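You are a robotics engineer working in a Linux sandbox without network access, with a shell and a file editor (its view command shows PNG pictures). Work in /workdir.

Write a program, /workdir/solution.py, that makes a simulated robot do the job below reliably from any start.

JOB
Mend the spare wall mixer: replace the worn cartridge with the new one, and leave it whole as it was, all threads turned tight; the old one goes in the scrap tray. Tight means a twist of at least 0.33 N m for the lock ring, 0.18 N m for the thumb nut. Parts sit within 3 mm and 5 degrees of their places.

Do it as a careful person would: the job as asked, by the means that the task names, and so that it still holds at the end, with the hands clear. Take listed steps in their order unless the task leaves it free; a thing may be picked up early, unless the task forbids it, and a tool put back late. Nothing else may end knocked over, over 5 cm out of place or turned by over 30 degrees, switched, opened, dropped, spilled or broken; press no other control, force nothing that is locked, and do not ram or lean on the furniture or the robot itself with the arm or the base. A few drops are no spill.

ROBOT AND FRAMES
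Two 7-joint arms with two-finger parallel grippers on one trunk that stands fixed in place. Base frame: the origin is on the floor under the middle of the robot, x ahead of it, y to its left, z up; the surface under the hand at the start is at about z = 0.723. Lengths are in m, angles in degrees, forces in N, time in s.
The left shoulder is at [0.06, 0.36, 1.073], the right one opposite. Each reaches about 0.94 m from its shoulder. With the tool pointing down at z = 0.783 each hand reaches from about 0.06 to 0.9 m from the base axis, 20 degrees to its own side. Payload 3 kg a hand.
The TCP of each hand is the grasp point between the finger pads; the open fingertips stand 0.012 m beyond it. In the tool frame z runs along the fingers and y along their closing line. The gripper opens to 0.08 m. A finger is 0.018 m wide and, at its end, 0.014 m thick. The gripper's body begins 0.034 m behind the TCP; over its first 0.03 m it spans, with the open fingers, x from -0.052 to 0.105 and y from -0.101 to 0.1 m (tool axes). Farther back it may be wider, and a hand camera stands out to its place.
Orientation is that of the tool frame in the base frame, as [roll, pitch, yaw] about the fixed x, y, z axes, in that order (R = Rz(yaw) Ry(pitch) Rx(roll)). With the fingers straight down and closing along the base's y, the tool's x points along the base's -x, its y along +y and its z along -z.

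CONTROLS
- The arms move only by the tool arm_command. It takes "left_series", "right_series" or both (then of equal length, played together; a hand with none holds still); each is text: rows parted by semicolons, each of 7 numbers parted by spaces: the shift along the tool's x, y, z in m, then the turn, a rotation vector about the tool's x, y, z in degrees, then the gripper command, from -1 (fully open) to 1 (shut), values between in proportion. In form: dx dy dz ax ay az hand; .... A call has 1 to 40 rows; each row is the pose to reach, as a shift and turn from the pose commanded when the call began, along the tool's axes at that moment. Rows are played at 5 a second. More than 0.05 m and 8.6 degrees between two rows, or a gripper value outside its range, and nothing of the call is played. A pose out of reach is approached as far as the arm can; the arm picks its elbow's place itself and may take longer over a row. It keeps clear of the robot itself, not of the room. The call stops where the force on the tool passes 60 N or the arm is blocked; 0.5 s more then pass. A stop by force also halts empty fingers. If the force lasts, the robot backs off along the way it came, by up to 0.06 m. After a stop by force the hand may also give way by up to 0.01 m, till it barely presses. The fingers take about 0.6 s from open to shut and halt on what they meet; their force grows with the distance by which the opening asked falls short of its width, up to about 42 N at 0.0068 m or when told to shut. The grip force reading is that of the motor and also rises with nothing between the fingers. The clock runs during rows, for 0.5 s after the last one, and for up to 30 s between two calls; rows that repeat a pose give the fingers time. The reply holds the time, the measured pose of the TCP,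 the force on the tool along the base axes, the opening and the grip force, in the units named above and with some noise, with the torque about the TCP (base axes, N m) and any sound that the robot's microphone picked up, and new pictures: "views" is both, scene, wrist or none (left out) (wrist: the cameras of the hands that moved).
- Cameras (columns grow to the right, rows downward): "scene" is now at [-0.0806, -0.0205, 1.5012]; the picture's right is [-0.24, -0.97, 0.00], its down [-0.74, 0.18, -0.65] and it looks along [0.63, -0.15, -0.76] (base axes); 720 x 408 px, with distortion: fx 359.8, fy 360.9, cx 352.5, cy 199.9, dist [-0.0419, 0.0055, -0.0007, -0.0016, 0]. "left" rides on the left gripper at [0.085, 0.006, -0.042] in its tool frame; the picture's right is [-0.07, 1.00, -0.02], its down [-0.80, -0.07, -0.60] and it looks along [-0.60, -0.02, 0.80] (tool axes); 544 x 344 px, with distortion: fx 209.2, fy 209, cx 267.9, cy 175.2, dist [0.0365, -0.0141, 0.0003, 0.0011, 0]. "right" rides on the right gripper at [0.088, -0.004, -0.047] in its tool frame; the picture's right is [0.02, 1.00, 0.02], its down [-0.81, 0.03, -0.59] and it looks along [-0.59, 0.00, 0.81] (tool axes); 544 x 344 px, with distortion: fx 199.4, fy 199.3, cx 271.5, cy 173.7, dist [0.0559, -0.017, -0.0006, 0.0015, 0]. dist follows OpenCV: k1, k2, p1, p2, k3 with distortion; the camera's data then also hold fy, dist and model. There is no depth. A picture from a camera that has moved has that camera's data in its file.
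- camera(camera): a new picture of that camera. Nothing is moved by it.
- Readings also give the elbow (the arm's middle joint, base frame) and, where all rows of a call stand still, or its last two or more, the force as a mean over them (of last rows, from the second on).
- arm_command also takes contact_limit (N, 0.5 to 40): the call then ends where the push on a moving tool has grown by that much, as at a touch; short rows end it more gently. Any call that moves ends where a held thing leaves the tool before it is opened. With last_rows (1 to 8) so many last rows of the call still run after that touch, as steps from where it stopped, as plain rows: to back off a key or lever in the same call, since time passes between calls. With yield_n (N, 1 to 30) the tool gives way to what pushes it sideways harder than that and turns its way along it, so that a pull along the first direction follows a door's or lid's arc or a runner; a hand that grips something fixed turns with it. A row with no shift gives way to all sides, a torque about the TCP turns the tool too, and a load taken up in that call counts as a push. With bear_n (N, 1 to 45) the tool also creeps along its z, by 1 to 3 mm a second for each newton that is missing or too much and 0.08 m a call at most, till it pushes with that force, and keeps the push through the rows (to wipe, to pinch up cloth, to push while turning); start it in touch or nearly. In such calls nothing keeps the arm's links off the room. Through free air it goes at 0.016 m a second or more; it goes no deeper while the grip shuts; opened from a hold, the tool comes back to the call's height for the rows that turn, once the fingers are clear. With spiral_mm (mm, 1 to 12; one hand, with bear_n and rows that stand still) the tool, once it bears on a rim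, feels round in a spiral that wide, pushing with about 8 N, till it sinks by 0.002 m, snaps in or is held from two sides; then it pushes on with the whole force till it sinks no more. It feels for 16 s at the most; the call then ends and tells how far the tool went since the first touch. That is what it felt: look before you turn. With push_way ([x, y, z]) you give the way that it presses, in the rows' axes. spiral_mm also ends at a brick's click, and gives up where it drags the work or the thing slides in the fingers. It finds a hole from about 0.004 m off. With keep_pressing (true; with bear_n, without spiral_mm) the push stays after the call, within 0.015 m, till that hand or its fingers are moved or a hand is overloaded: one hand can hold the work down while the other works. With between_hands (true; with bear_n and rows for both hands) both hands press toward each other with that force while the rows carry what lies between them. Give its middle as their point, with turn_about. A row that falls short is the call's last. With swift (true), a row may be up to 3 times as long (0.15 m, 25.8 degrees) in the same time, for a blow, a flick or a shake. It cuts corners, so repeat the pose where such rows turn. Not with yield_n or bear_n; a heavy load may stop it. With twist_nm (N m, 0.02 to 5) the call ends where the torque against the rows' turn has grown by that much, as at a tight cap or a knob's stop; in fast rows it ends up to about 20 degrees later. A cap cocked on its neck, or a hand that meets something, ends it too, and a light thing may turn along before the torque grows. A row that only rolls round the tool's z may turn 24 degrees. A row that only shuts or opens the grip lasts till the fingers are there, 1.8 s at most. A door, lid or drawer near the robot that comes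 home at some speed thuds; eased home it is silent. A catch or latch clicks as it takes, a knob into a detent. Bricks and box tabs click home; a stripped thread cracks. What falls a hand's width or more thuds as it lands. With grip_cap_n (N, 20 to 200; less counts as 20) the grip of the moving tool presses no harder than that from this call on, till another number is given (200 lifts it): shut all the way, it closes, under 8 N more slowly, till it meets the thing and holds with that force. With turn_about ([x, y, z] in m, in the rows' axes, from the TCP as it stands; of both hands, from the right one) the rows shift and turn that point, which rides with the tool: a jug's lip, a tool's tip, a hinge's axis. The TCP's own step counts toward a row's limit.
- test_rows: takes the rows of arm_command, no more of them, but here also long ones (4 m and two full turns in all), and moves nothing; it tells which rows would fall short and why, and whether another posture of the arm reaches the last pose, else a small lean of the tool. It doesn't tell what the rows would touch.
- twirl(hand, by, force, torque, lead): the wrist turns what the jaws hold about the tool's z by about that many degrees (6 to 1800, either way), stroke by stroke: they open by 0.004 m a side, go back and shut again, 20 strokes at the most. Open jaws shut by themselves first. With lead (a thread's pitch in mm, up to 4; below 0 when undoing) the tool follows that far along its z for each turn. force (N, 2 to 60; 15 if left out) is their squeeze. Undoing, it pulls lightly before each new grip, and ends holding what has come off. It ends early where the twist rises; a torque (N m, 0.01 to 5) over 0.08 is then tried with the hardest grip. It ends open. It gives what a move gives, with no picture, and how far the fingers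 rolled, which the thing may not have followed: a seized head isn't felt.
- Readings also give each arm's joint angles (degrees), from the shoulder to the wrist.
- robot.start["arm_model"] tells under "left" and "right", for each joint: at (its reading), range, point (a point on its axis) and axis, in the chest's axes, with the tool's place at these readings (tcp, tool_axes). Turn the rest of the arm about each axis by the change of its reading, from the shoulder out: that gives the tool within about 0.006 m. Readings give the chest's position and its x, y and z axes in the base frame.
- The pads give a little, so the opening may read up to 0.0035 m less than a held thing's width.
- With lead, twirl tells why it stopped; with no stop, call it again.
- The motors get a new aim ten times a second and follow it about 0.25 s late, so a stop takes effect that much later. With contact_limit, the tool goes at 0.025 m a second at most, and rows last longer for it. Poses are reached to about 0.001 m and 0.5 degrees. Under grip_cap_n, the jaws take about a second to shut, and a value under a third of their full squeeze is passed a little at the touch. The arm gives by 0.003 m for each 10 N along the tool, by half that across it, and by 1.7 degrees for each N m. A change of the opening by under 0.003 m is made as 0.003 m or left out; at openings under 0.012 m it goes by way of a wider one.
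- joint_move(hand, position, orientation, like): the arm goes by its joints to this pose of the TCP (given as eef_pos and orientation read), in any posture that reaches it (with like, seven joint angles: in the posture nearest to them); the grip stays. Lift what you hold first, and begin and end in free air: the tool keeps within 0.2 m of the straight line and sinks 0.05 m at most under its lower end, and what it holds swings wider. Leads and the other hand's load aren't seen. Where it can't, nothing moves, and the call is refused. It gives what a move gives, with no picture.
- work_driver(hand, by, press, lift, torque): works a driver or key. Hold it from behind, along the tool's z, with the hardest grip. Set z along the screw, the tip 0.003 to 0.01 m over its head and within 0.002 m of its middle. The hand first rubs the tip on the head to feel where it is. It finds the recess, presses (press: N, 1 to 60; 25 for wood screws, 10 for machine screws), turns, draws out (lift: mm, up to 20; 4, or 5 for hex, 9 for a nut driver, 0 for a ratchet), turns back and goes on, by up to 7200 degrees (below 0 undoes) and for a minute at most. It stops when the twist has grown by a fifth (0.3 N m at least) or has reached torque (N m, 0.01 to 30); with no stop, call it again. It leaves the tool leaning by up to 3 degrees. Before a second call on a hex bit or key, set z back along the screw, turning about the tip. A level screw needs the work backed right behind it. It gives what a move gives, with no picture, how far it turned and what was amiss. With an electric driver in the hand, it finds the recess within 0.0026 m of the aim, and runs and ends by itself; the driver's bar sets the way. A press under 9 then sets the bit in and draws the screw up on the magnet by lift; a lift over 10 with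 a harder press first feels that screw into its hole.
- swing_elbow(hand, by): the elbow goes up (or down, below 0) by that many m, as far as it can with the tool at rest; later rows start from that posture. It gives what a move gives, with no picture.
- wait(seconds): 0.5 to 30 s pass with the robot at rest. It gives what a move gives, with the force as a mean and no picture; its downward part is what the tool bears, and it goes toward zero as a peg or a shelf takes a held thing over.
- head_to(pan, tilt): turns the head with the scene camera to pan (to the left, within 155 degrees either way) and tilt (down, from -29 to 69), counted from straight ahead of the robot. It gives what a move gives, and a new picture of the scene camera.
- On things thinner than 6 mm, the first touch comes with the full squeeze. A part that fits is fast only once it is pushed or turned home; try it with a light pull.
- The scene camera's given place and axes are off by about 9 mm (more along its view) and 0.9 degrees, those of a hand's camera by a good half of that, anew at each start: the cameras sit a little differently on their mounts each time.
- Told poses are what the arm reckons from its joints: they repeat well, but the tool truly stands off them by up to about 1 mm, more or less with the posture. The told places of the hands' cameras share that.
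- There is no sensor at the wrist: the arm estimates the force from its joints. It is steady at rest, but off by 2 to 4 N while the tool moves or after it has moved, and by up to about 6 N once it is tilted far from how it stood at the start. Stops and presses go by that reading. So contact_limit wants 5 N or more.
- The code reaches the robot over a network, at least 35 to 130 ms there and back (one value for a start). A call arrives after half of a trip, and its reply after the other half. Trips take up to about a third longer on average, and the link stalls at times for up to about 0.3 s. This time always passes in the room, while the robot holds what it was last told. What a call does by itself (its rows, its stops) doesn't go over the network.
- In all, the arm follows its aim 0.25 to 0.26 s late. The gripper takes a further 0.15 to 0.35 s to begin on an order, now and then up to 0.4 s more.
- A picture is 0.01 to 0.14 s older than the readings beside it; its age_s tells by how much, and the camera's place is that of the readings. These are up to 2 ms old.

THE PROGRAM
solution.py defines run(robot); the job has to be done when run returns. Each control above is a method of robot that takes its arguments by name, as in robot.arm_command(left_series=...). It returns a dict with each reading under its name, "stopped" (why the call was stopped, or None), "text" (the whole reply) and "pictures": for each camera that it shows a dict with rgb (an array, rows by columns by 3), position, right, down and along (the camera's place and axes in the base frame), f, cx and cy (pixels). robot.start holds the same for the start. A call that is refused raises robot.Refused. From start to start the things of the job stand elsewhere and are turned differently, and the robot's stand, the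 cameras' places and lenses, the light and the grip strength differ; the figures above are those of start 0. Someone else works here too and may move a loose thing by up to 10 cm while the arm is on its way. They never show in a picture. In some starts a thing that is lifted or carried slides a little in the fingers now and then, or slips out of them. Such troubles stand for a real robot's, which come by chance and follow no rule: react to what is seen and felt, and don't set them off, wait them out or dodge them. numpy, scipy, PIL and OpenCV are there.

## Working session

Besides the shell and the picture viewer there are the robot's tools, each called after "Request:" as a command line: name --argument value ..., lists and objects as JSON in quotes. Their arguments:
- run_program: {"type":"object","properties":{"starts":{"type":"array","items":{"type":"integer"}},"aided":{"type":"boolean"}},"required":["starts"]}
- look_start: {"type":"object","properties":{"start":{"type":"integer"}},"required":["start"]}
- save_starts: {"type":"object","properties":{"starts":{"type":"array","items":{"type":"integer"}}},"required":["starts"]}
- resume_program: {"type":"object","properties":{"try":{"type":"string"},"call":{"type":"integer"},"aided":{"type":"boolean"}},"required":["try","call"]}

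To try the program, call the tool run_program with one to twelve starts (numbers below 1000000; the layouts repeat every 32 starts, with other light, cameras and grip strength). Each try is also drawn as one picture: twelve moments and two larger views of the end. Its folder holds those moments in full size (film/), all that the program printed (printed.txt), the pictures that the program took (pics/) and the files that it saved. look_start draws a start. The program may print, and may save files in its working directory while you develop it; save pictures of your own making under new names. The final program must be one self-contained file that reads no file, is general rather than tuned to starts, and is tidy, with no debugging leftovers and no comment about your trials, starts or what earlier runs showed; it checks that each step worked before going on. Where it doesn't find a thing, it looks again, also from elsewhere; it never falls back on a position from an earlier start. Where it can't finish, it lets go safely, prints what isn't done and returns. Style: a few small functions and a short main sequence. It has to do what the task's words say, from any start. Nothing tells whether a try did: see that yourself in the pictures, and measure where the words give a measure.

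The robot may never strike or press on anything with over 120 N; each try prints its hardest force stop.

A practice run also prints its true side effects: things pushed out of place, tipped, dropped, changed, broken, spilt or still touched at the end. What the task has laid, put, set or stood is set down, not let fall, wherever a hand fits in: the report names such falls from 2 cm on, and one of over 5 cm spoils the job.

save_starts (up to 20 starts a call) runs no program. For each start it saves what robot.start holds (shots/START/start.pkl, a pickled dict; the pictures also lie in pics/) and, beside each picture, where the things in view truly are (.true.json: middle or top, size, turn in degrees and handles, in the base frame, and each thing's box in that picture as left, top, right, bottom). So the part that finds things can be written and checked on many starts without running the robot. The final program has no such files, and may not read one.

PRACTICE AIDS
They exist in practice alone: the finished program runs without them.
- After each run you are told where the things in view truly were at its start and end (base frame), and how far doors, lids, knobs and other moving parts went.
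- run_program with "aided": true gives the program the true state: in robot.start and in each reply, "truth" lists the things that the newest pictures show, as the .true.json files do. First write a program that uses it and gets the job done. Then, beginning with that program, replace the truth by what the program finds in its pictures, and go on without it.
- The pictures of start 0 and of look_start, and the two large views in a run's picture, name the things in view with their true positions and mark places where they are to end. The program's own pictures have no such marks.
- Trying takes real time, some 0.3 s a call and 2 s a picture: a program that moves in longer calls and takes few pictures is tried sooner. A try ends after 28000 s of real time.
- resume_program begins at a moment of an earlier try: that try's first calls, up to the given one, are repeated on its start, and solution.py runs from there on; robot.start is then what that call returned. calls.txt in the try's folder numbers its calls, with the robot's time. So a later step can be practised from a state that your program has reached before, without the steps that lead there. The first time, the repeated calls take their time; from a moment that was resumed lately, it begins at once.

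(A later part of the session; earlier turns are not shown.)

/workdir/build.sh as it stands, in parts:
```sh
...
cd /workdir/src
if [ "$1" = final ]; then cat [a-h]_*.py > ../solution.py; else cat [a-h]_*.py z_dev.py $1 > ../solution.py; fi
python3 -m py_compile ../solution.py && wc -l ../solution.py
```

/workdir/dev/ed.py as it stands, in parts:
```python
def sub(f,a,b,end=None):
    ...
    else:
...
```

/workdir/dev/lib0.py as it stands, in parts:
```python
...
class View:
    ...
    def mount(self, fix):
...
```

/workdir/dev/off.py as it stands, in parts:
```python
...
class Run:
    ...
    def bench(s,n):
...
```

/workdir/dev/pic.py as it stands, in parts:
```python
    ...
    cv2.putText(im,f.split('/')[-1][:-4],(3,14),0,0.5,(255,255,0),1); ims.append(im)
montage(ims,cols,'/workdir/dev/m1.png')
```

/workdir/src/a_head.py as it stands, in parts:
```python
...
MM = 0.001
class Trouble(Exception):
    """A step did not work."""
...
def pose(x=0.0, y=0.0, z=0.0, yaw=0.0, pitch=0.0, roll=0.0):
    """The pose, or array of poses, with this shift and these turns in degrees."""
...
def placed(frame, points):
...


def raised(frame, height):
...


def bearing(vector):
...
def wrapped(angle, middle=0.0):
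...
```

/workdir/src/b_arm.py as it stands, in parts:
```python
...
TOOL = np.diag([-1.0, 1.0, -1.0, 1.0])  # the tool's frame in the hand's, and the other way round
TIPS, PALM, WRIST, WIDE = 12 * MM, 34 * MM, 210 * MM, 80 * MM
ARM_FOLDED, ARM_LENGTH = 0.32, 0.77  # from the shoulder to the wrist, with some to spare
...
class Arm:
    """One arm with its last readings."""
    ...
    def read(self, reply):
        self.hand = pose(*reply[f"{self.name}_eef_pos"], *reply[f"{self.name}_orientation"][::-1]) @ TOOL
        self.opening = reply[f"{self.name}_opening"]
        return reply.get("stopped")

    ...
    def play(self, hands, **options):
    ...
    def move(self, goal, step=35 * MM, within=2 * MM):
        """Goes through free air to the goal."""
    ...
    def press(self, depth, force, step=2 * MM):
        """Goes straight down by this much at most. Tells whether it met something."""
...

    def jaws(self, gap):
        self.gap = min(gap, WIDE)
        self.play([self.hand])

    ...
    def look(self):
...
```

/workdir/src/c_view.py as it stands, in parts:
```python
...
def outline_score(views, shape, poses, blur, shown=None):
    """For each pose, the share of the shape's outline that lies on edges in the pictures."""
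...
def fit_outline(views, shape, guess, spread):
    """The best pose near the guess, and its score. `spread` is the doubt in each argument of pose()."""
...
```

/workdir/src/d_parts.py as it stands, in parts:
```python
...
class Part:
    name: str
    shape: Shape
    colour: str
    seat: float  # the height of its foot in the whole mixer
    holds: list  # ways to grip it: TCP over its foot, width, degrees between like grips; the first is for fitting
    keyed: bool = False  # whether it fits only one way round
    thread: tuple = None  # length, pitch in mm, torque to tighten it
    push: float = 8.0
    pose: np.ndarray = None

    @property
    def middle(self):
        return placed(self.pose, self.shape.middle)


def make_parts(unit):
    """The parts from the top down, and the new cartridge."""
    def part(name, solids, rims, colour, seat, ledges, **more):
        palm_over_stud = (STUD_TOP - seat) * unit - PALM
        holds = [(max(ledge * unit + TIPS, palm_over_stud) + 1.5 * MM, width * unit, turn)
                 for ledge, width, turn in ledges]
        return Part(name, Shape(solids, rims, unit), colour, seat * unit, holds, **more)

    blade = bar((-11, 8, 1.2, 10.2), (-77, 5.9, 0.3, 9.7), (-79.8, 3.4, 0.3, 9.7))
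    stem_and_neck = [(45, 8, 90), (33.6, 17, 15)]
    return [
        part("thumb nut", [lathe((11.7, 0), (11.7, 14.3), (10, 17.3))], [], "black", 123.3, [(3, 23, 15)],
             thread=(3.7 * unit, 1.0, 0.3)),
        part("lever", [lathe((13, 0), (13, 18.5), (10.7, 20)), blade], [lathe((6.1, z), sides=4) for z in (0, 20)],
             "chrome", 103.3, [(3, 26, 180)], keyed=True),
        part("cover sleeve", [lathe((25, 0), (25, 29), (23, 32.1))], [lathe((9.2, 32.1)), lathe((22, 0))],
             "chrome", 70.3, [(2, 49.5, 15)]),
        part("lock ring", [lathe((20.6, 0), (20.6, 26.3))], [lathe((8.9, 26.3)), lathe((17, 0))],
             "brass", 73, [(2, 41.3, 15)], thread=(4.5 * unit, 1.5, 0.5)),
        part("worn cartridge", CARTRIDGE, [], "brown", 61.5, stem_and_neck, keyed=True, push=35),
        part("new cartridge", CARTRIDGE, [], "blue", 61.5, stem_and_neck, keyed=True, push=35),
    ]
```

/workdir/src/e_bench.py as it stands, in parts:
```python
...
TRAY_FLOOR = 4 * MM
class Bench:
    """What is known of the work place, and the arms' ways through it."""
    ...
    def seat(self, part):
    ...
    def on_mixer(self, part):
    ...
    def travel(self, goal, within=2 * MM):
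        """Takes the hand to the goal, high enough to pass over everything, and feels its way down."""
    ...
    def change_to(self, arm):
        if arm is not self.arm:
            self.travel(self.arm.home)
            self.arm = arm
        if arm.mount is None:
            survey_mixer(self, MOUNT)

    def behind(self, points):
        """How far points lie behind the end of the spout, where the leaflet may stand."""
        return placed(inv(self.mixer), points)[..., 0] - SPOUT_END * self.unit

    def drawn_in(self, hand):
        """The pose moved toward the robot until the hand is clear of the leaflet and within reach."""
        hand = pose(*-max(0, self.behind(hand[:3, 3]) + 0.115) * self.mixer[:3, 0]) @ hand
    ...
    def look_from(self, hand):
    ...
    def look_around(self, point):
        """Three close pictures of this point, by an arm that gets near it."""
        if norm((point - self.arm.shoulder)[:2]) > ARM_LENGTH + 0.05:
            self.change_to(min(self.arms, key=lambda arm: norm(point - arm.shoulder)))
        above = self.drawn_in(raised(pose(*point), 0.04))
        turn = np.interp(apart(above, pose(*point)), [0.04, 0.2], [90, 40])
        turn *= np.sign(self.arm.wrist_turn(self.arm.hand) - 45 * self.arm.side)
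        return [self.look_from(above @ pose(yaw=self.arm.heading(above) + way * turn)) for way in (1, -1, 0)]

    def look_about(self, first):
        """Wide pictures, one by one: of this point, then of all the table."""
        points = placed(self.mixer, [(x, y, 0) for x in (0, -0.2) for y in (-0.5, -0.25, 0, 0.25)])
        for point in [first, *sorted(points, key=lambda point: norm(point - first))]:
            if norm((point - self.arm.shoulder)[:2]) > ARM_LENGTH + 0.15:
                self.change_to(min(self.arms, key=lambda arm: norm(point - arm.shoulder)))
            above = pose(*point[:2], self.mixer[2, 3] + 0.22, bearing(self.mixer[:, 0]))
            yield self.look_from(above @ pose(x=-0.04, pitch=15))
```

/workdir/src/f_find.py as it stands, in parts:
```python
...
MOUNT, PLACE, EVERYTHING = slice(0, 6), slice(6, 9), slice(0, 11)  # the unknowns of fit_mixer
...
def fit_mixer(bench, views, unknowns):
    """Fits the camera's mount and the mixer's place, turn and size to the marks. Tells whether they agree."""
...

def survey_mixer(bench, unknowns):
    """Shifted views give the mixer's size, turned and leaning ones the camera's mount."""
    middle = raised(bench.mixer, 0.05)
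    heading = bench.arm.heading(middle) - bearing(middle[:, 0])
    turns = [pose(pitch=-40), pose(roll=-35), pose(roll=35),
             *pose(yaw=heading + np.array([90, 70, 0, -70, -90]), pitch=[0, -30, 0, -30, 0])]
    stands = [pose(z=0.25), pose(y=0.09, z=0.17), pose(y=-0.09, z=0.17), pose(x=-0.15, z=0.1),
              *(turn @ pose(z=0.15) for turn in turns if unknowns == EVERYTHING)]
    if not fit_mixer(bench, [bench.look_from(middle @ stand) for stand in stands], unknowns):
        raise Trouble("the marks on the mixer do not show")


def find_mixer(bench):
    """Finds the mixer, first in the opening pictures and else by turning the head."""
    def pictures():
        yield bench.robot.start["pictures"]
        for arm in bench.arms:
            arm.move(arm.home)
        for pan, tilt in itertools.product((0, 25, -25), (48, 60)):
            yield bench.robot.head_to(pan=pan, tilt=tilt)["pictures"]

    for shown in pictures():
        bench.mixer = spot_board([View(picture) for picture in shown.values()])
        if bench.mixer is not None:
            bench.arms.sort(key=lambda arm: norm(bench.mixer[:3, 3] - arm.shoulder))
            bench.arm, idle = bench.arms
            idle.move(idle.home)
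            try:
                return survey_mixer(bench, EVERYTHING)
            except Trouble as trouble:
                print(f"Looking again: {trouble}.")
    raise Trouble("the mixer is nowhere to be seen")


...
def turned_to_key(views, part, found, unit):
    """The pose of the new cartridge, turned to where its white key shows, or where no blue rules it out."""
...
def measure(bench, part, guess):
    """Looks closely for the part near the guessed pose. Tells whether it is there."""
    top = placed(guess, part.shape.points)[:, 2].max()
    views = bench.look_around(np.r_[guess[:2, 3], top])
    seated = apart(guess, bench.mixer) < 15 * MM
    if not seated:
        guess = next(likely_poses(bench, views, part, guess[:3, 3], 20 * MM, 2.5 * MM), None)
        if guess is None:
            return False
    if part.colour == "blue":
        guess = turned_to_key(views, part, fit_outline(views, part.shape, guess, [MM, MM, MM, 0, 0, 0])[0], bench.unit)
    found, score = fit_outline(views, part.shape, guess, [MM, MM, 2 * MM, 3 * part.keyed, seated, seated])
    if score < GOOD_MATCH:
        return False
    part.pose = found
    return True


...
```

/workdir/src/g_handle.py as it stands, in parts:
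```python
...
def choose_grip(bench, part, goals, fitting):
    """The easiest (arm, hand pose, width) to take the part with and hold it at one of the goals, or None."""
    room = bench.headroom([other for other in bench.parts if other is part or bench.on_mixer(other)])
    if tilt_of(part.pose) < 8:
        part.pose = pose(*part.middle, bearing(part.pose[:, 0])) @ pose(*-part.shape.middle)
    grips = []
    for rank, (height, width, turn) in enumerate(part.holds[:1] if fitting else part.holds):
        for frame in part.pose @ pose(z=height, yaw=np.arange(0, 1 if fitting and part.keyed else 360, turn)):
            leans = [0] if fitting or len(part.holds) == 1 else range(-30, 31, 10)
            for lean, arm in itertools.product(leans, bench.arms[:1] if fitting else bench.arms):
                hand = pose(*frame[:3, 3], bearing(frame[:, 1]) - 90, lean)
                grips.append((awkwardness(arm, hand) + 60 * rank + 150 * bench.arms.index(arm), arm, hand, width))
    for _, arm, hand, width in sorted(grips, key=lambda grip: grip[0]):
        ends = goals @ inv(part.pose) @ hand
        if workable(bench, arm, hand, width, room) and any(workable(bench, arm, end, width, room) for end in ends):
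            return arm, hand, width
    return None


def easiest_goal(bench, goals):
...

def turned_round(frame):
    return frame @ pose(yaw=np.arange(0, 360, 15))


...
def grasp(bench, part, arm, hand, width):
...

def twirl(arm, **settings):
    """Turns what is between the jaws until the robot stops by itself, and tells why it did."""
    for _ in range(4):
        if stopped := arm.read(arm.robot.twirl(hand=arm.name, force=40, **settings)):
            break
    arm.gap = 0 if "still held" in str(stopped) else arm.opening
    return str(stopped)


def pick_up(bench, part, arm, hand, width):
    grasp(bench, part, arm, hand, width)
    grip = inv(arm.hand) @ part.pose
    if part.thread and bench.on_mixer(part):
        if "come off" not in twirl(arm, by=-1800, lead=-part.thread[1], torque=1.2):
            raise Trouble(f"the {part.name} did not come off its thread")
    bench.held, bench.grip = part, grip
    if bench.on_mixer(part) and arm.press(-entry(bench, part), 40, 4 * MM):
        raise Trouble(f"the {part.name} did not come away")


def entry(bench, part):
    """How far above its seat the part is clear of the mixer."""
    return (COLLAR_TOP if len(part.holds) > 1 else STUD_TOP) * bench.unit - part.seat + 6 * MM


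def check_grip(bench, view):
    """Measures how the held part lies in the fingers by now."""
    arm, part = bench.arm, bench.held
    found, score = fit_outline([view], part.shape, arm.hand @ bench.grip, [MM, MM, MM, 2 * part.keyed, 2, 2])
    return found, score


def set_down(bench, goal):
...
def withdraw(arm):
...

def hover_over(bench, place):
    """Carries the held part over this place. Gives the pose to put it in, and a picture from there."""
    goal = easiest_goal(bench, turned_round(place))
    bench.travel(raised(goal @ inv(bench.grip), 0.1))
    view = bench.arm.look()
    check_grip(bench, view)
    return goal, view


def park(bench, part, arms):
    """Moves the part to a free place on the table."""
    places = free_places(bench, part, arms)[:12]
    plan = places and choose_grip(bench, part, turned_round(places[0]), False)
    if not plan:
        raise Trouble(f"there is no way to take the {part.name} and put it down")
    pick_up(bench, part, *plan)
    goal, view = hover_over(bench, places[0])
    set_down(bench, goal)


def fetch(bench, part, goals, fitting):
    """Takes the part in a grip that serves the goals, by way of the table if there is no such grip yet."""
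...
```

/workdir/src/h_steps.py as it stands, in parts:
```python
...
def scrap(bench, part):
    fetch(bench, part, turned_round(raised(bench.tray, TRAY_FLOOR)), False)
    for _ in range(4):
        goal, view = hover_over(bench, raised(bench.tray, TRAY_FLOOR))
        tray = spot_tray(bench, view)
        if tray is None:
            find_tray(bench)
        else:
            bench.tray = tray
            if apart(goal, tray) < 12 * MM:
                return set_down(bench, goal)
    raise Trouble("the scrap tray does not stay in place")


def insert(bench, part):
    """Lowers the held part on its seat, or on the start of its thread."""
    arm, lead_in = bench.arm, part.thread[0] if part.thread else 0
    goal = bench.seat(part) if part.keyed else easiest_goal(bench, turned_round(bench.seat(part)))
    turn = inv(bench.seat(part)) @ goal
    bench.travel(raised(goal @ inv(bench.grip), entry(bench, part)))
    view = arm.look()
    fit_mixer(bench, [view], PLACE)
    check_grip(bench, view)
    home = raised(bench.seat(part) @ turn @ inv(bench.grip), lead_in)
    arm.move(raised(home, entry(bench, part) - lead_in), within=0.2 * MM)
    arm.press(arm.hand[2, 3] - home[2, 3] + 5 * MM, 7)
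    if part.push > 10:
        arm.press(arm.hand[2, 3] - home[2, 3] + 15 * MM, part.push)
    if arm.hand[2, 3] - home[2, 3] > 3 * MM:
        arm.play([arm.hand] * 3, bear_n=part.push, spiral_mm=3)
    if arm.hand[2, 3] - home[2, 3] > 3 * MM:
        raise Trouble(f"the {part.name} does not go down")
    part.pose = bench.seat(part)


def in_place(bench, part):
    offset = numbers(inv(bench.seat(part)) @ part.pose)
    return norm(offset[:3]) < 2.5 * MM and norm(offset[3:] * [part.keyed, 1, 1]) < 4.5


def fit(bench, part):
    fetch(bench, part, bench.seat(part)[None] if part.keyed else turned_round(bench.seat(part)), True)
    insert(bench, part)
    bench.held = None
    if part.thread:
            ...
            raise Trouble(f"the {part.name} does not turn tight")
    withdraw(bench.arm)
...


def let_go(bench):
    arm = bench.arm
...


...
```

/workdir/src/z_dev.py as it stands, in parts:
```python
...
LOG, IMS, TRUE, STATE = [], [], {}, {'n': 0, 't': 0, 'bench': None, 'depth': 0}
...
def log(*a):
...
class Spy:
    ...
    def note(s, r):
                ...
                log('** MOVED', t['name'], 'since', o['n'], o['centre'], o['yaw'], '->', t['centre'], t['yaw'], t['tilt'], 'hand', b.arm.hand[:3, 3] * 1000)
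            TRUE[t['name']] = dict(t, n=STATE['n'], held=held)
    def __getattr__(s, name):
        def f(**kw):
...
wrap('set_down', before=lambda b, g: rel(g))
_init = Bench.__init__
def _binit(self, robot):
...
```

```bash
cd /workdir && cp -r src dev/src_v1 && cat > /tmp/e1.py <<'EOF'
import sys; sys.path.insert(0,'/workdir/dev')
from ed import sub
sub('b_arm.py','''        self.opening = reply[f"{self.name}_opening"]
''','''        self.opening, self.force = reply[f"{self.name}_opening"], np.array(reply[f"{self.name}_wrist_force"])
''')
sub('b_arm.py','''    def jaws(self, gap):''','''    def push(self, force):
        """Pushes down with this force, giving way to side forces, and eases off again."""
        rest, aim = self.force, self.hand[:3, 3]
        for _ in range(18):
            step = np.r_[0.12 * (self.force - rest)[:2], -2.5] * MM
            aim = aim + step
            if self.play([pose(*step) @ self.hand]):
                return
            if self.force[2] > force:
                break
        self.play([pose(*self.hand[:3, 3] - aim) @ self.hand] * 2)

    def jaws(self, gap):''')
sub('d_parts.py','''    thread: tuple = None  # length, pitch in mm, torque to tighten it
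    push: float = 8.0
''','''    proud: float = 0.0  # how far over its seat it rests until it is screwed or pushed home
    thread: tuple = None  # pitch in mm, torque to tighten it
''')
sub('d_parts.py','stem_and_neck = [(45, 8, 90)','stem_and_neck = [(42, 8, 90)')
sub('d_parts.py','thread=(3.7 * unit, 1.0, 0.3)','proud=3.7 * unit, thread=(1.0, 0.3)')
sub('d_parts.py','thread=(4.5 * unit, 1.5, 0.5)','proud=4.5 * unit, thread=(1.5, 0.5)')
sub('d_parts.py','keyed=True, push=35','keyed=True, proud=11.5 * unit')
sub('e_bench.py','''        if arm.mount is None:
            survey_mixer(self, MOUNT)
''','''        if arm.mount is None:
            known = self.mixer, self.unit
            survey_mixer(self)
            self.mixer, self.unit = known

    def reach_for(self, point, short):
        """Goes on with the first arm if it gets this near the point, or else with the nearer one."""
        self.change_to(min(self.arms, key=lambda arm: max(norm((point - arm.shoulder)[:2]), ARM_LENGTH + short)))
''')
sub('e_bench.py','''        if norm((point - self.arm.shoulder)[:2]) > ARM_LENGTH + 0.05:
            self.change_to(min(self.arms, key=lambda arm: norm(point - arm.shoulder)))
''','''        self.reach_for(point, 0.03)
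''')
sub('e_bench.py','''            if norm((point - self.arm.shoulder)[:2]) > ARM_LENGTH + 0.15:
                self.change_to(min(self.arms, key=lambda arm: norm(point - arm.shoulder)))
''','''            self.reach_for(point, 0.15)
''')
sub('f_find.py','def survey_mixer','''def survey_mixer(bench):
    """Shifted views give the mixer's size, turned and leaning ones the camera's mount."""
    middle = raised(bench.mixer, 0.05)
    heading = bench.arm.heading(middle) - bearing(middle[:, 0])
    turns = [pose(pitch=-40), pose(roll=-35), pose(roll=35),
             *pose(yaw=heading + np.array([90, 70, 0, -70, -90]), pitch=[0, -30, 0, -30, 0])]
    stands = [pose(z=0.25), pose(y=0.09, z=0.17), pose(y=-0.09, z=0.17), pose(x=-0.15, z=0.1),
              *(turn @ pose(z=0.15) for turn in turns)]
    if not fit_mixer(bench, [bench.look_from(middle @ stand) for stand in stands], EVERYTHING):
        raise Trouble("the marks on the mixer do not show")


''','def find_mixer')
sub('f_find.py','survey_mixer(bench, EVERYTHING)','survey_mixer(bench)')
sub('f_find.py','''    if part.colour == "blue":
        guess = turned_to_key(views, part, fit_outline(views, part.shape, guess, [MM, MM, MM, 0, 0, 0])[0], bench.unit)
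    found, score = fit_outline(views, part.shape, guess, [MM, MM, 2 * MM, 3 * part.keyed, seated, seated])
''','''    else:
        poses = raised(bench.seat(part), np.arange(0, entry(bench, part), MM))
        guess = poses[outline_score(views, part.shape, poses, 1.2).argmax()]
    if part.colour == "blue" and norm((guess - bench.seat(part))[:3, 3]) > 4 * MM:
        guess = turned_to_key(views, part, fit_outline(views, part.shape, guess, [MM, MM, 0, 0, 0, 0])[0], bench.unit)
    found, score = fit_outline(views, part.shape, guess, [MM, MM, seated * MM, 3 * part.keyed, seated, seated])
''')
sub('g_handle.py','''                hand = pose(*frame[:3, 3], bearing(frame[:, 1]) - 90, lean)
''','''                hand = raised(pose(*frame[:3, 3], bearing(frame[:, 1]) - 90, lean), abs(lean) * 0.1 * MM)
''')
sub('g_handle.py','''def turned_round(frame):
    return frame @ pose(yaw=np.arange(0, 360, 15))
''','''def turned_round(frame, keyed=False):
    return frame @ pose(yaw=np.arange(0, 360, 360 if keyed else 15))
''')
sub('g_handle.py','def twirl','''def twirl(arm, **settings):
    """Turns what is between the jaws, and tells why that ended early, if it did."""
    stopped = arm.read(arm.robot.twirl(hand=arm.name, force=40, **settings))
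    arm.gap = arm.opening
    return stopped


def unscrew(arm, part):
    """Turns the gripped part until a light pull lifts it."""
    start = arm.hand
    for turn in (720, 450, 360, 360, 360, 360):
        if not arm.press(-6 * MM, 10):
            return
        arm.move(start)
        twirl(arm, by=-turn, torque=0.9)
        arm.move(start, within=0.3 * MM)
        arm.jaws(0)
    raise Trouble(f"the {part.name} does not come off its thread")


def pick_up(bench, part, arm, hand, width):
    grasp(bench, part, arm, hand, width)
    hand = arm.hand
    if part.thread and bench.on_mixer(part):
        unscrew(arm, part)
        part.pose[2, 3] = max(part.pose[2, 3], bench.seat(part)[2, 3] + part.proud)
    bench.held, bench.grip = part, inv(hand) @ part.pose
    if bench.on_mixer(part) and arm.press(-entry(bench, part), 40, 4 * MM):
        raise Trouble(f"the {part.name} did not come away")


''','def entry')
sub('g_handle.py','''def hover_over(bench, place):
    """Carries the held part over this place. Gives the pose to put it in, and a picture from there."""
    goal = easiest_goal(bench, turned_round(place))
''','''def hover_over(bench, goals):
    """Carries the held part over the easiest of these goals. Gives that one, and a picture from there."""
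    goal = easiest_goal(bench, goals)
''')
sub('g_handle.py','turned_round(places[0]), False','turned_round(places[0], part.keyed), False')
sub('g_handle.py','hover_over(bench, places[0])','hover_over(bench, turned_round(places[0], part.keyed))')
sub('h_steps.py','hover_over(bench, raised(bench.tray, TRAY_FLOOR))','hover_over(bench, turned_round(raised(bench.tray, TRAY_FLOOR)))')
sub('h_steps.py','def insert','''def insert(bench, part):
    """Lowers the held part on its seat, or on the start of its thread or push fit."""
    arm = bench.arm
    goal = easiest_goal(bench, turned_round(bench.seat(part), part.keyed))
    turn = inv(bench.seat(part)) @ goal
    bench.travel(raised(goal @ inv(bench.grip), entry(bench, part)))
    view = arm.look()
    fit_mixer(bench, [view], PLACE)
    check_grip(bench, view)
    home = bench.seat(part) @ turn @ inv(bench.grip)
    arm.move(raised(home, entry(bench, part)), within=0.2 * MM)
    for _ in range(4):
        arm.press(arm.hand[2, 3] - home[2, 3] + 5 * MM, 7)
        if arm.hand[2, 3] - home[2, 3] < part.proud + 3 * MM:
            part.pose = bench.seat(part)
            return
        arm.play([arm.hand] * 3, bear_n=8, spiral_mm=3)
    raise Trouble(f"the {part.name} does not go down")


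''','def in_place')
sub('h_steps.py','def fit(','''def tighten(arm, part):
    pitch, torque = part.thread
    for _ in range(4):
        if stopped := twirl(arm, by=1800, lead=pitch, torque=torque):
            break
    if "rose to the torque" not in str(stopped):
        raise Trouble(f"the {part.name} does not turn tight")


def fit(bench, part):
    fetch(bench, part, turned_round(bench.seat(part), part.keyed), True)
    insert(bench, part)
    bench.held = None
    if part.thread:
        tighten(bench.arm, part)
    elif part.proud:
        bench.arm.push(45)
    withdraw(bench.arm)
    bench.arm.jaws(WIDE)
    if not measure(bench, part, bench.seat(part)) or not in_place(bench, part):
        print(f"the {part.name} does not sit right")


''','def let_go')
# dev: log true in-hand changes
sub('z_dev.py','''            TRUE[t['name']] = dict(t, n=STATE['n'], held=held)
''','''            inhand = None
            if held and 'centre' in t and b.arm.name + '_eef_pos' in r:
                H = pose(*r[b.arm.name + '_eef_pos'], *r[b.arm.name + '_orientation'][::-1]) @ TOOL
                inhand = np.r_[placed(inv(H), t['centre']) * 1000, wrapped(t['yaw'] - bearing(H[:, 0])), t['tilt']]
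                if o and o.get('inhand') is not None and b.arm.gap == 0:
                    d = inhand - o['inhand']; d[3] = wrapped(d[3])
                    if norm(d[:3]) > 1.8 or abs(d[3:]).max() > 2.5: log('** SLID', t['name'], d, 'open %.1f' % (1000 * r[b.arm.name + '_opening']))
            TRUE[t['name']] = dict(t, n=STATE['n'], held=held, inhand=inhand)
''')
sub('z_dev.py','''_init = Bench.__init__''','''_push = Arm.push
def _lpush(self, force):
    n = len(self.robot.calls); _push(self, force)
    log('push', ' | '.join('%.1f %.0f,%.0f,%.0f' % (1000 * (c[3][self.name + '_eef_pos'][2] - STATE['bench'].mixer[2, 3]), *c[3][self.name + '_wrist_force']) for c in self.robot.calls[n:]))
Arm.push = _lpush
_init = Bench.__init__''')
EOF
python3 /tmp/e1.py && ./build.sh
```

```text
1091 ../solution.py
```

Request:
run_program --starts '[0,8,15,22,30,3]' --aided true

```text
start 0: the program ran to its end; ended at 940 s after 481 calls; force stops 0; side effects: mx worn was dropped, not set down; picture: runs/022_start0/film.png
truly, at the start (base frame, m): new cartridge middle [0.553, -0.01, 0.76], turned -176.0 degrees; cover sleeve middle [0.647, 0.049, 0.81], turned -96.0 degrees; mixer lever middle [0.612, 0.053, 0.837], turned -96.0 degrees; thumb nut middle [0.647, 0.049, 0.857], turned 34.0 degrees; scrap top [0.615, -0.297, 0.727], turned -96.0 degrees; scrap tray middle [0.615, -0.297, 0.737], turned -96.0 degrees
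truly, at the end (base frame, m): new cartridge middle [0.553, -0.01, 0.76], turned -176.0 degrees; cover sleeve middle [0.484, 0.227, 0.74], turned -81.0 degrees; mixer lever middle [0.635, 0.27, 0.734], turned -96.0 degrees; lock ring middle [0.444, 0.03, 0.736], turned -160.0 degrees; thumb nut middle [0.513, 0.124, 0.732], turned 123.0 degrees; worn cartridge middle [0.637, -0.175, 0.734], turned -96.0 degrees; scrap top [0.615, -0.297, 0.727], turned -96.0 degrees
Trying again: the scrap tray does not stay in place.
Trying again: the scrap tray does not stay in place.
Trying again: the worn cartridge is nowhere to be seen.
Not done: the worn cartridge is nowhere to be seen.
calls 481 time 940.0 cpu 32

start 8: the program ran to its end; ended at 1272 s after 488 calls; force stops 0; side effects: none; picture: runs/022_start8/film.png
truly, at the start (base frame, m): new cartridge middle [0.696, -0.317, 0.77], turned -172.0 degrees; cover sleeve middle [0.73, -0.136, 0.826], turned -105.0 degrees; mixer lever middle [0.693, -0.127, 0.857], turned -105.0 degrees; thumb nut middle [0.73, -0.136, 0.878], turned -105.0 degrees; scrap top [0.724, -0.425, 0.733], turned -100.0 degrees; scrap tray middle [0.724, -0.425, 0.742], turned -100.0 degrees
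truly, at the end (base frame, m): new cartridge middle [0.728, -0.136, 0.839], turned -113.0 degrees; cover sleeve middle [0.731, -0.136, 0.826], turned -104.0 degrees; mixer lever middle [0.695, -0.123, 0.857], turned -113.0 degrees; thumb nut middle [0.73, -0.136, 0.878], turned -68.0 degrees; worn cartridge middle [0.718, -0.423, 0.774], turned -99.0 degrees; scrap top [0.724, -0.425, 0.733], turned -100.0 degrees
Trying again: the lock ring does not turn tight.
the lock ring does not sit right
the cover sleeve does not sit right
the lever does not sit right
calls 488 time 1271.8 cpu 35

start 15: the program ran to its end; ended at 1082 s after 430 calls; force stops 0; side effects: none; picture: runs/022_start15/film.png
truly, at the start (base frame, m): new cartridge middle [0.733, 0.009, 0.764], turned -67.0 degrees; cover sleeve middle [0.622, 0.172, 0.818], turned -80.0 degrees; mixer lever middle [0.586, 0.165, 0.845], turned -80.0 degrees; thumb nut middle [0.622, 0.172, 0.869], turned 133.0 degrees; scrap top [0.621, -0.121, 0.729], turned -139.0 degrees; scrap tray middle [0.621, -0.121, 0.739], turned -139.0 degrees
truly, at the end (base frame, m): cover sleeve middle [0.622, 0.171, 0.818], turned -85.0 degrees; mixer lever middle [0.587, 0.165, 0.847], turned -81.0 degrees; thumb nut middle [0.622, 0.172, 0.867], turned -84.0 degrees; worn cartridge middle [0.621, -0.121, 0.768], turned -109.0 degrees; scrap top [0.622, -0.121, 0.729], turned -139.0 degrees
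calls 430 time 1081.5 cpu 30

start 22: the program ran to its end; ended at 1429 s after 598 calls; force stops 0; side effects: none; picture: runs/022_start22/film.png
truly, at the start (base frame, m): new cartridge middle [0.787, -0.174, 0.752], turned 101.0 degrees; cover sleeve middle [0.743, 0.025, 0.803], turned -99.0 degrees; mixer lever middle [0.708, 0.03, 0.832], turned -99.0 degrees; thumb nut middle [0.743, 0.025, 0.851], turned -99.0 degrees; scrap top [0.702, -0.318, 0.718], turned -108.0 degrees; scrap tray middle [0.702, -0.318, 0.728], turned -108.0 degrees
truly, at the end (base frame, m): cover sleeve middle [0.742, 0.025, 0.803], turned -107.0 degrees; mixer lever middle [0.708, 0.03, 0.832], turned -100.0 degrees; thumb nut middle [0.743, 0.025, 0.851], turned -135.0 degrees; worn cartridge middle [0.691, -0.314, 0.756], turned -93.0 degrees; scrap top [0.702, -0.318, 0.718], turned -108.0 degrees
Trying again: the lock ring did not come away.
Trying again: the left arm stopped in row 7 (left hand): the held thing left the tool; the commanded
Trying again: the thumb nut does not go down.
calls 598 time 1429.2 cpu 44

start 30: the program ran to its end; ended at 924 s after 479 calls; force stops 0; side effects: mx worn on the floor; picture: runs/022_start30/film.png
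truly, at the start (base frame, m): new cartridge middle [0.583, 0.063, 0.764], turned 33.0 degrees; cover sleeve middle [0.719, 0.262, 0.816], turned -77.0 degrees; mixer lever middle [0.685, 0.254, 0.843], turned -77.0 degrees; thumb nut middle [0.719, 0.262, 0.865], turned -69.0 degrees; scrap top [0.805, -0.004, 0.73], turned 56.0 degrees
truly, at the end (base frame, m): new cartridge middle [0.583, 0.063, 0.764], turned 33.0 degrees; cover sleeve middle [0.667, 0.496, 0.743], turned -63.0 degrees; mixer lever middle [0.553, 0.203, 0.737], turned -78.0 degrees; lock ring middle [0.559, 0.43, 0.74], turned 8.0 degrees; thumb nut middle [0.566, 0.308, 0.735], turned 21.0 degrees; scrap top [0.805, -0.004, 0.73], turned 56.0 degrees
Trying again: the left arm stopped in row 13 (left hand): the held thing left the tool; the commande
Trying again: the right arm falls short.
Trying again: the right arm falls short.
Not done: gave up.
calls 479 time 924.0 cpu 33

start 3: the program ran to its end; ended at 1122 s after 467 calls; force stops 0; side effects: none; picture: runs/022_start3/film.png
truly, at the start (base frame, m): new cartridge middle [0.632, -0.002, 0.764], turned 5.0 degrees; cover sleeve middle [0.619, 0.199, 0.813], turned -81.0 degrees; mixer lever middle [0.585, 0.193, 0.839], turned -81.0 degrees; thumb nut middle [0.619, 0.199, 0.859], turned 157.0 degrees; scrap top [0.685, -0.131, 0.731], turned -77.0 degrees; scrap tray middle [0.685, -0.131, 0.74], turned -77.0 degrees
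truly, at the end (base frame, m): cover sleeve middle [0.619, 0.198, 0.813], turned -72.0 degrees; mixer lever middle [0.586, 0.194, 0.84], turned -82.0 degrees; thumb nut middle [0.619, 0.199, 0.858], turned 102.0 degrees; worn cartridge middle [0.678, -0.127, 0.767], turned -106.0 degrees; scrap top [0.686, -0.132, 0.731], turned -77.0 degrees
calls 467 time 1122.3 cpu 92
```

```bash
cd /workdir && for s in 0 8 15 22 30 3; do echo "== $s"; W=260 dev/lg 022_start$s | grep -E '\*\*|!!|push|twirl|spiral' | sed "s/'force': 40, //"; done
```

```text
== 0
 61 136.7 . twirl {'by': -720, 'torque': 0.9} z 143.0 open 35.3 F [-0.2, 1.6, 0.0] -720.0 
 68 172.2 . twirl {'by': -450, 'torque': 0.9} z 141.7 open 35.3 F [-0.1, 1.0, -0.7] -450.0 
 75 209.4 . twirl {'by': -360, 'torque': 0.9} z 140.5 open 35.6 F [0.1, -0.4, -0.4] -360.0 
 112 266.2 ** SLID mixer lever [0.6 -0. -2. 0. 4. ] open 25.2
 118 275.8 ** SLID mixer lever [-0.4 -0.3 5. 0. -8. ] open 25.2
 176 416.4 . twirl {'by': -720, 'torque': 0.9} z 106.6 open 64.1 F [0.6, 0.0, -1.0] -720.0 
 183 453.6 . twirl {'by': -450, 'torque': 0.9} z 104.1 open 64.1 F [-0.4, 0.3, 0.2] -450.0 
 243 539.4 !! scrap the scrap tray does not stay in place
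 245 543.8 ** ['heard: thud']
 326 660.2 !! scrap the scrap tray does not stay in place
 328 664.7 ** ['heard: thud']
 477 930.8 !! scrap the worn cartridge is nowhere to be seen
== 8
 57 123.1 . twirl {'by': -720, 'torque': 0.9} z 156.2 open 40.9 F [0.4, 0.1, 0.0] -720.0 
 65 163.8 . twirl {'by': -450, 'torque': 0.9} z 156.2 open 41.2 F [-1.3, -0.8, 0.2] -450.0 
 72 191.4 . twirl {'by': -360, 'torque': 0.9} z 156.4 open 41.2 F [-1.2, 0.4, -0.2] -360.0 
 174 387.9 . twirl {'by': -720, 'torque': 0.9} z 121.2 open 70.6 F [-1.2, 0.6, 0.9] -720.0 
 182 431.5 . twirl {'by': -450, 'torque': 0.9} z 117.9 open 70.6 F [0.3, 1.1, -1.2] -450.0 
 271 557.4 push 138.3 -2,-1,4 | 138.2 -1,-2,6 | 136.6 -2,-2,9 | 134.4 -1,-0,9 | 132.1 -1,-1,10 | 130.0 -1,-1,9 | 129.6 -3,-1,13 | 129.6 -4,-1,18 | 129.6 -3,-1,21 | 129.6 -5,-2,26 | 129.6 -5,-1,29 | 129.6 -4,-2,33 | 129.6 -6,-2,37 | 129.6 -4,-1,41 | 129.6 -6,-2
 308 685.8 . twirl {'by': 1800, 'lead': 1.5, 'torque': 0.5} z 124.8 open 17.4 F [-0.7, 0.9, -0.1] 791.0 the grip shut on nothing
 308 685.8 !! fit the lock ring does not turn tight
 329 755.6 . twirl {'by': -720, 'torque': 0.9} z 123.7 open 71.4 F [-1.7, -0.9, -0.1] -720.0 
 337 799.0 . twirl {'by': -450, 'torque': 0.9} z 120.9 open 72.5 F [-0.2, -0.2, 0.1] -450.0 
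 350 891.2 . twirl {'by': 1800, 'lead': 1.5, 'torque': 0.5} z 116.7 open 72.0 F [0.1, -0.9, 0.0] 1020.0 
 351 927.8 . twirl {'by': 1800, 'lead': 1.5, 'torque': 0.5} z 116.7 open 71.4 F [-0.2, -0.4, 1.0] 209.0 the twist at the wrist rose to the torque asked for
 425 1056.9 . {'bear_n': 8, 'spiral_mm': 3} z 151.2 open 29.1 F [0.2, 2.1, 1.0] it sank and bears again, or is held from two sides; 
 427 1065.2 . {'bear_n': 8, 'spiral_mm': 3} z 152.1 open 29.1 F [0.6, 1.0, 0.0] it sank and bears again, or is held from two sides; 
 429 1071.6 . {'bear_n': 8, 'spiral_mm': 3} z 133.5 open 29.1 F [0.5, 1.7, 0.6] it sank and bears again, or is held from two sides; 
 475 1202.8 . twirl {'by': 1800, 'lead': 1.0, 'torque': 0.3} z 157.7 open 40.9 F [-0.8, 0.6, 1.0] 1020.0 
 476 1250.1 . twirl {'by': 1800, 'lead': 1.0, 'torque': 0.3} z 157.3 open 40.6 F [-1.1, 0.0, 0.6] 466.0 the twist at the wrist rose to the torque asked for
== 15
 55 138.2 . twirl {'by': -720, 'torque': 0.9} z 153.5 open 37.3 F [-0.1, 0.4, 0.5] -720.0 
 62 174.9 . twirl {'by': -450, 'torque': 0.9} z 152.3 open 37.4 F [0.7, 1.0, 1.3] -450.0 
 69 213.1 . twirl {'by': -360, 'torque': 0.9} z 151.8 open 36.4 F [-0.8, 1.6, 0.4] -360.0 
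 167 412.4 . twirl {'by': -720, 'torque': 0.9} z 116.7 open 68.2 F [0.3, 1.1, 0.4] -720.0 
 173 449.6 . twirl {'by': -450, 'torque': 0.9} z 113.6 open 68.4 F [-0.3, -0.4, 0.6] -450.0 
 247 563.1 . {'bear_n': 8, 'spiral_mm': 3} z 137.4 open 8.3 F [0.3, 0.4, -0.5] it sank and bears again, or is held from two sides; 
 264 577.2 push 137.4 -1,1,3 | 137.4 -4,2,9 | 137.4 -2,2,13 | 137.4 -4,1,19 | 137.2 -3,1,23 | 135.7 -3,2,24 | 133.2 -2,2,25 | 131.7 -2,4,27 | 131.7 -2,4,32 | 131.6 -3,3,35 | 129.2 -0,2,37 | 126.9 -2,2,37 | 125.0 -2,1,37 | 124.9 -1,1,42 | 124.8 -3,1,46 | 124.8 
 300 638.5 ** SLID lock ring [-1. -0.4 -0. -1. 3. ] open 44.6
 301 709.9 . twirl {'by': 1800, 'lead': 1.5, 'torque': 0.5} z 112.7 open 67.9 F [0.9, 1.6, -0.4] 1140.0 
 302 739.0 . twirl {'by': 1800, 'lead': 1.5, 'torque': 0.5} z 111.9 open 68.0 F [0.2, 0.2, 0.2] 155.0 the twist at the wrist rose to the torque asked for
 415 931.6 . {'bear_n': 8, 'spiral_mm': 3} z 155.2 open 23.8 F [0.5, 0.2, 0.4] it sank and bears again, or is held from two sides; 
 417 1000.1 . twirl {'by': 1800, 'lead': 1.0, 'torque': 0.3} z 150.7 open 37.4 F [0.1, 1.3, -0.4] 1140.0 
 418 1060.9 . twirl {'by': 1800, 'lead': 1.0, 'torque': 0.3} z 147.3 open 36.7 F [0.5, 2.5, 0.8] 608.0 the twist at the wrist rose to the torque asked for
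== 22
 90 190.7 . twirl {'by': -720, 'torque': 0.9} z 147.2 open 35.7 F [-0.6, 0.5, -0.6] -720.0 
 96 226.5 . twirl {'by': -450, 'torque': 0.9} z 145.3 open 35.4 F [1.3, -0.8, 1.5] -450.0 
 103 264.5 . twirl {'by': -360, 'torque': 0.9} z 145.8 open 35.7 F [0.1, 2.4, -0.9] -360.0 
 110 299.6 . twirl {'by': -360, 'torque': 0.9} z 145.6 open 35.7 F [0.7, 1.1, 1.2] -360.0 
 117 308.5 ** SLID thumb nut [-0. -0.3 -2.9 0.5 0. ] open 22.4
 211 510.6 . twirl {'by': -720, 'torque': 0.9} z 111.7 open 65.3 F [0.0, 0.8, 1.3] -720.0 
 215 518.5 !! park the lock ring did not come away
 215 518.5 !! take_off the lock ring did not come away
 235 553.5 ** SLID lock ring [27.4 -61.4 -148.4 0.2 -7. ] open 22.8
 235 553.5 ** ['heard: thud']
 235 553.5 !! park the left arm the held thing left the tool; 
 235 553.5 !! take_off the left arm the held thing left the tool; 
 276 630.3 ** SLID worn cartridge [0.2 1. -2.6 0.5 0. ] open 8.2
 382 794.0 push 125.3 0,3,2 | 124.4 -1,3,6 | 121.7 -0,2,5 | 119.9 1,2,5 | 119.9 0,3,9 | 119.9 -2,4,15 | 119.9 -0,2,16 | 119.9 -3,5,22 | 119.9 -5,4,25 | 119.8 -3,4,27 | 119.8 -2,4,31 | 119.8 -4,5,35 | 119.8 -3,5,39 | 119.7 -2,4,41 | 119.7 -5,6,47 | 119.9 1,1,-2
 417 924.4 . twirl {'by': 1800, 'lead': 1.5, 'torque': 0.5} z 106.3 open 64.3 F [1.3, 0.7, 1.0] 892.0 the twist at the wrist rose to the torque asked for
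 429 945.8 ** MOVED cover sleeve since 428 [0.759, 0.265, 0.731] -99.0 -> [0.733, 0.361, 0.731] -99.0 0 hand [760.1 265.7 850.4]
 532 1122.4 ** SLID thumb nut [-0.8 -0.2 -4.4 -4.9 0. ] open 22.1
 540 1133.3 . {'bear_n': 8, 'spiral_mm': 3} z 152.8 open 22.1 F [0.1, 0.0, 0.8] it sank and bears again, or is held from two sides; 
 542 1151.9 . {'bear_n': 8, 'spiral_mm': 3} z 152.8 open 22.1 F [-6.9, 1.5, 11.2] 
 544 1157.9 . {'bear_n': 8, 'spiral_mm': 3} z 152.8 open 22.1 F [0.1, 1.1, 1.9] it sank and bears again, or is held from two sides; 
 546 1176.5 . {'bear_n': 8, 'spiral_mm': 3} z 152.8 open 22.1 F [16.7, -6.4, 2.1] 
 546 1176.5 !! insert the thumb nut does not go down
 546 1176.5 !! fit the thumb nut does not go down
 567 1260.9 . twirl {'by': -720, 'torque': 0.9} z 151.7 open 36.4 F [0.2, 1.7, -0.1] -720.0 
 582 1290.0 ** SLID thumb nut [0.5 0.2 -0.4 3.2 -1. ] open 23.1
 582 1290.0 . {'bear_n': 8, 'spiral_mm': 3} z 149.2 open 23.1 F [-0.1, 0.2, 0.2] it sank and bears again, or is held from two sides; 
 584 1358.0 . twirl {'by': 1800, 'lead': 1.0, 'torque': 0.3} z 144.9 open 36.0 F [-0.3, -0.1, -1.9] 1120.0 
 585 1406.3 . twirl {'by': 1800, 'lead': 1.0, 'torque': 0.3} z 143.3 open 36.4 F [0.3, 0.4, 0.1] 429.0 the twist at the wrist rose to the torque asked for
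== 30
 59 135.0 . twirl {'by': -720, 'torque': 0.9} z 149.3 open 37.8 F [1.1, -1.2, -1.8] -720.0 
 66 170.7 . twirl {'by': -450, 'torque': 0.9} z 149.0 open 37.8 F [-0.3, -1.8, -1.0] -450.0 
 163 368.3 . twirl {'by': -720, 'torque': 0.9} z 109.2 open 66.7 F [-1.1, -1.7, -2.1] -720.0 
 170 405.4 . twirl {'by': -450, 'torque': 0.9} z 107.6 open 66.9 F [0.0, -0.8, -2.0] -450.0 
 217 474.1 ** ['heard: thud']
 217 474.1 !! scrap the left arm the held thing left the tool; 
 218 476.6 ** SLID worn cartridge [-630.2 139.3 -180. 42. 49. ] open 0.0
 218 476.6 ** ['heard: thud, thud']
 358 715.7 !! scrap the right arm falls short
 474 913.3 !! scrap the right arm falls short
== 3
 58 136.2 . twirl {'by': -720, 'torque': 0.9} z 141.1 open 35.3 F [0.1, -1.1, -0.4] -720.0 
 65 171.7 . twirl {'by': -450, 'torque': 0.9} z 141.3 open 34.9 F [0.5, -0.9, 1.2] -450.0 
 108 238.3 ** SLID mixer lever [-0.1 -0.7 1.3 -0.5 -3. ] open 25.0
 163 374.8 . twirl {'by': -720, 'torque': 0.9} z 103.3 open 63.5 F [-1.3, -1.5, 0.7] -720.0 
 170 411.8 . twirl {'by': -450, 'torque': 0.9} z 101.7 open 63.7 F [-0.2, -0.4, 0.7] -450.0 
 177 450.9 . twirl {'by': -360, 'torque': 0.9} z 100.2 open 63.7 F [0.1, -1.6, 0.9] -360.0 
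 290 617.4 push 127.0 -1,-0,6 | 127.0 -4,0,12 | 126.9 -5,1,17 | 126.9 -5,1,22 | 126.7 -4,0,25 | 124.7 -2,2,27 | 122.2 -2,-0,26 | 121.7 -3,-0,30 | 121.5 -3,0,34 | 121.4 -5,1,40 | 119.0 -2,0,39 | 116.8 -0,0,37 | 115.1 -2,1,39 | 115.0 -4,2,44 | 114.9 -6,0,48 | 11
 325 744.0 . twirl {'by': 1800, 'lead': 1.5, 'torque': 0.5} z 100.8 open 63.2 F [-0.9, -0.6, 0.3] 1140.0 
 326 770.3 . twirl {'by': 1800, 'lead': 1.5, 'torque': 0.5} z 100.0 open 63.2 F [-1.5, -1.1, 0.9] 128.0 the twist at the wrist rose to the torque asked for
 370 851.3 ** MOVED mixer lever since 369 [0.454, 0.131, 0.737] -81.0 -> [0.498, 0.188, 0.737] -83.0 0 hand [487.5 136.8 855.5]
 454 1077.0 . twirl {'by': 1800, 'lead': 1.0, 'torque': 0.3} z 139.7 open 34.6 F [-0.7, -1.2, 0.0] 1130.0 
 455 1102.2 . twirl {'by': 1800, 'lead': 1.0, 'torque': 0.3} z 139.5 open 34.4 F [0.2, -0.8, 1.4] 101.0 the twist at the wrist rose to the torque asked for
```

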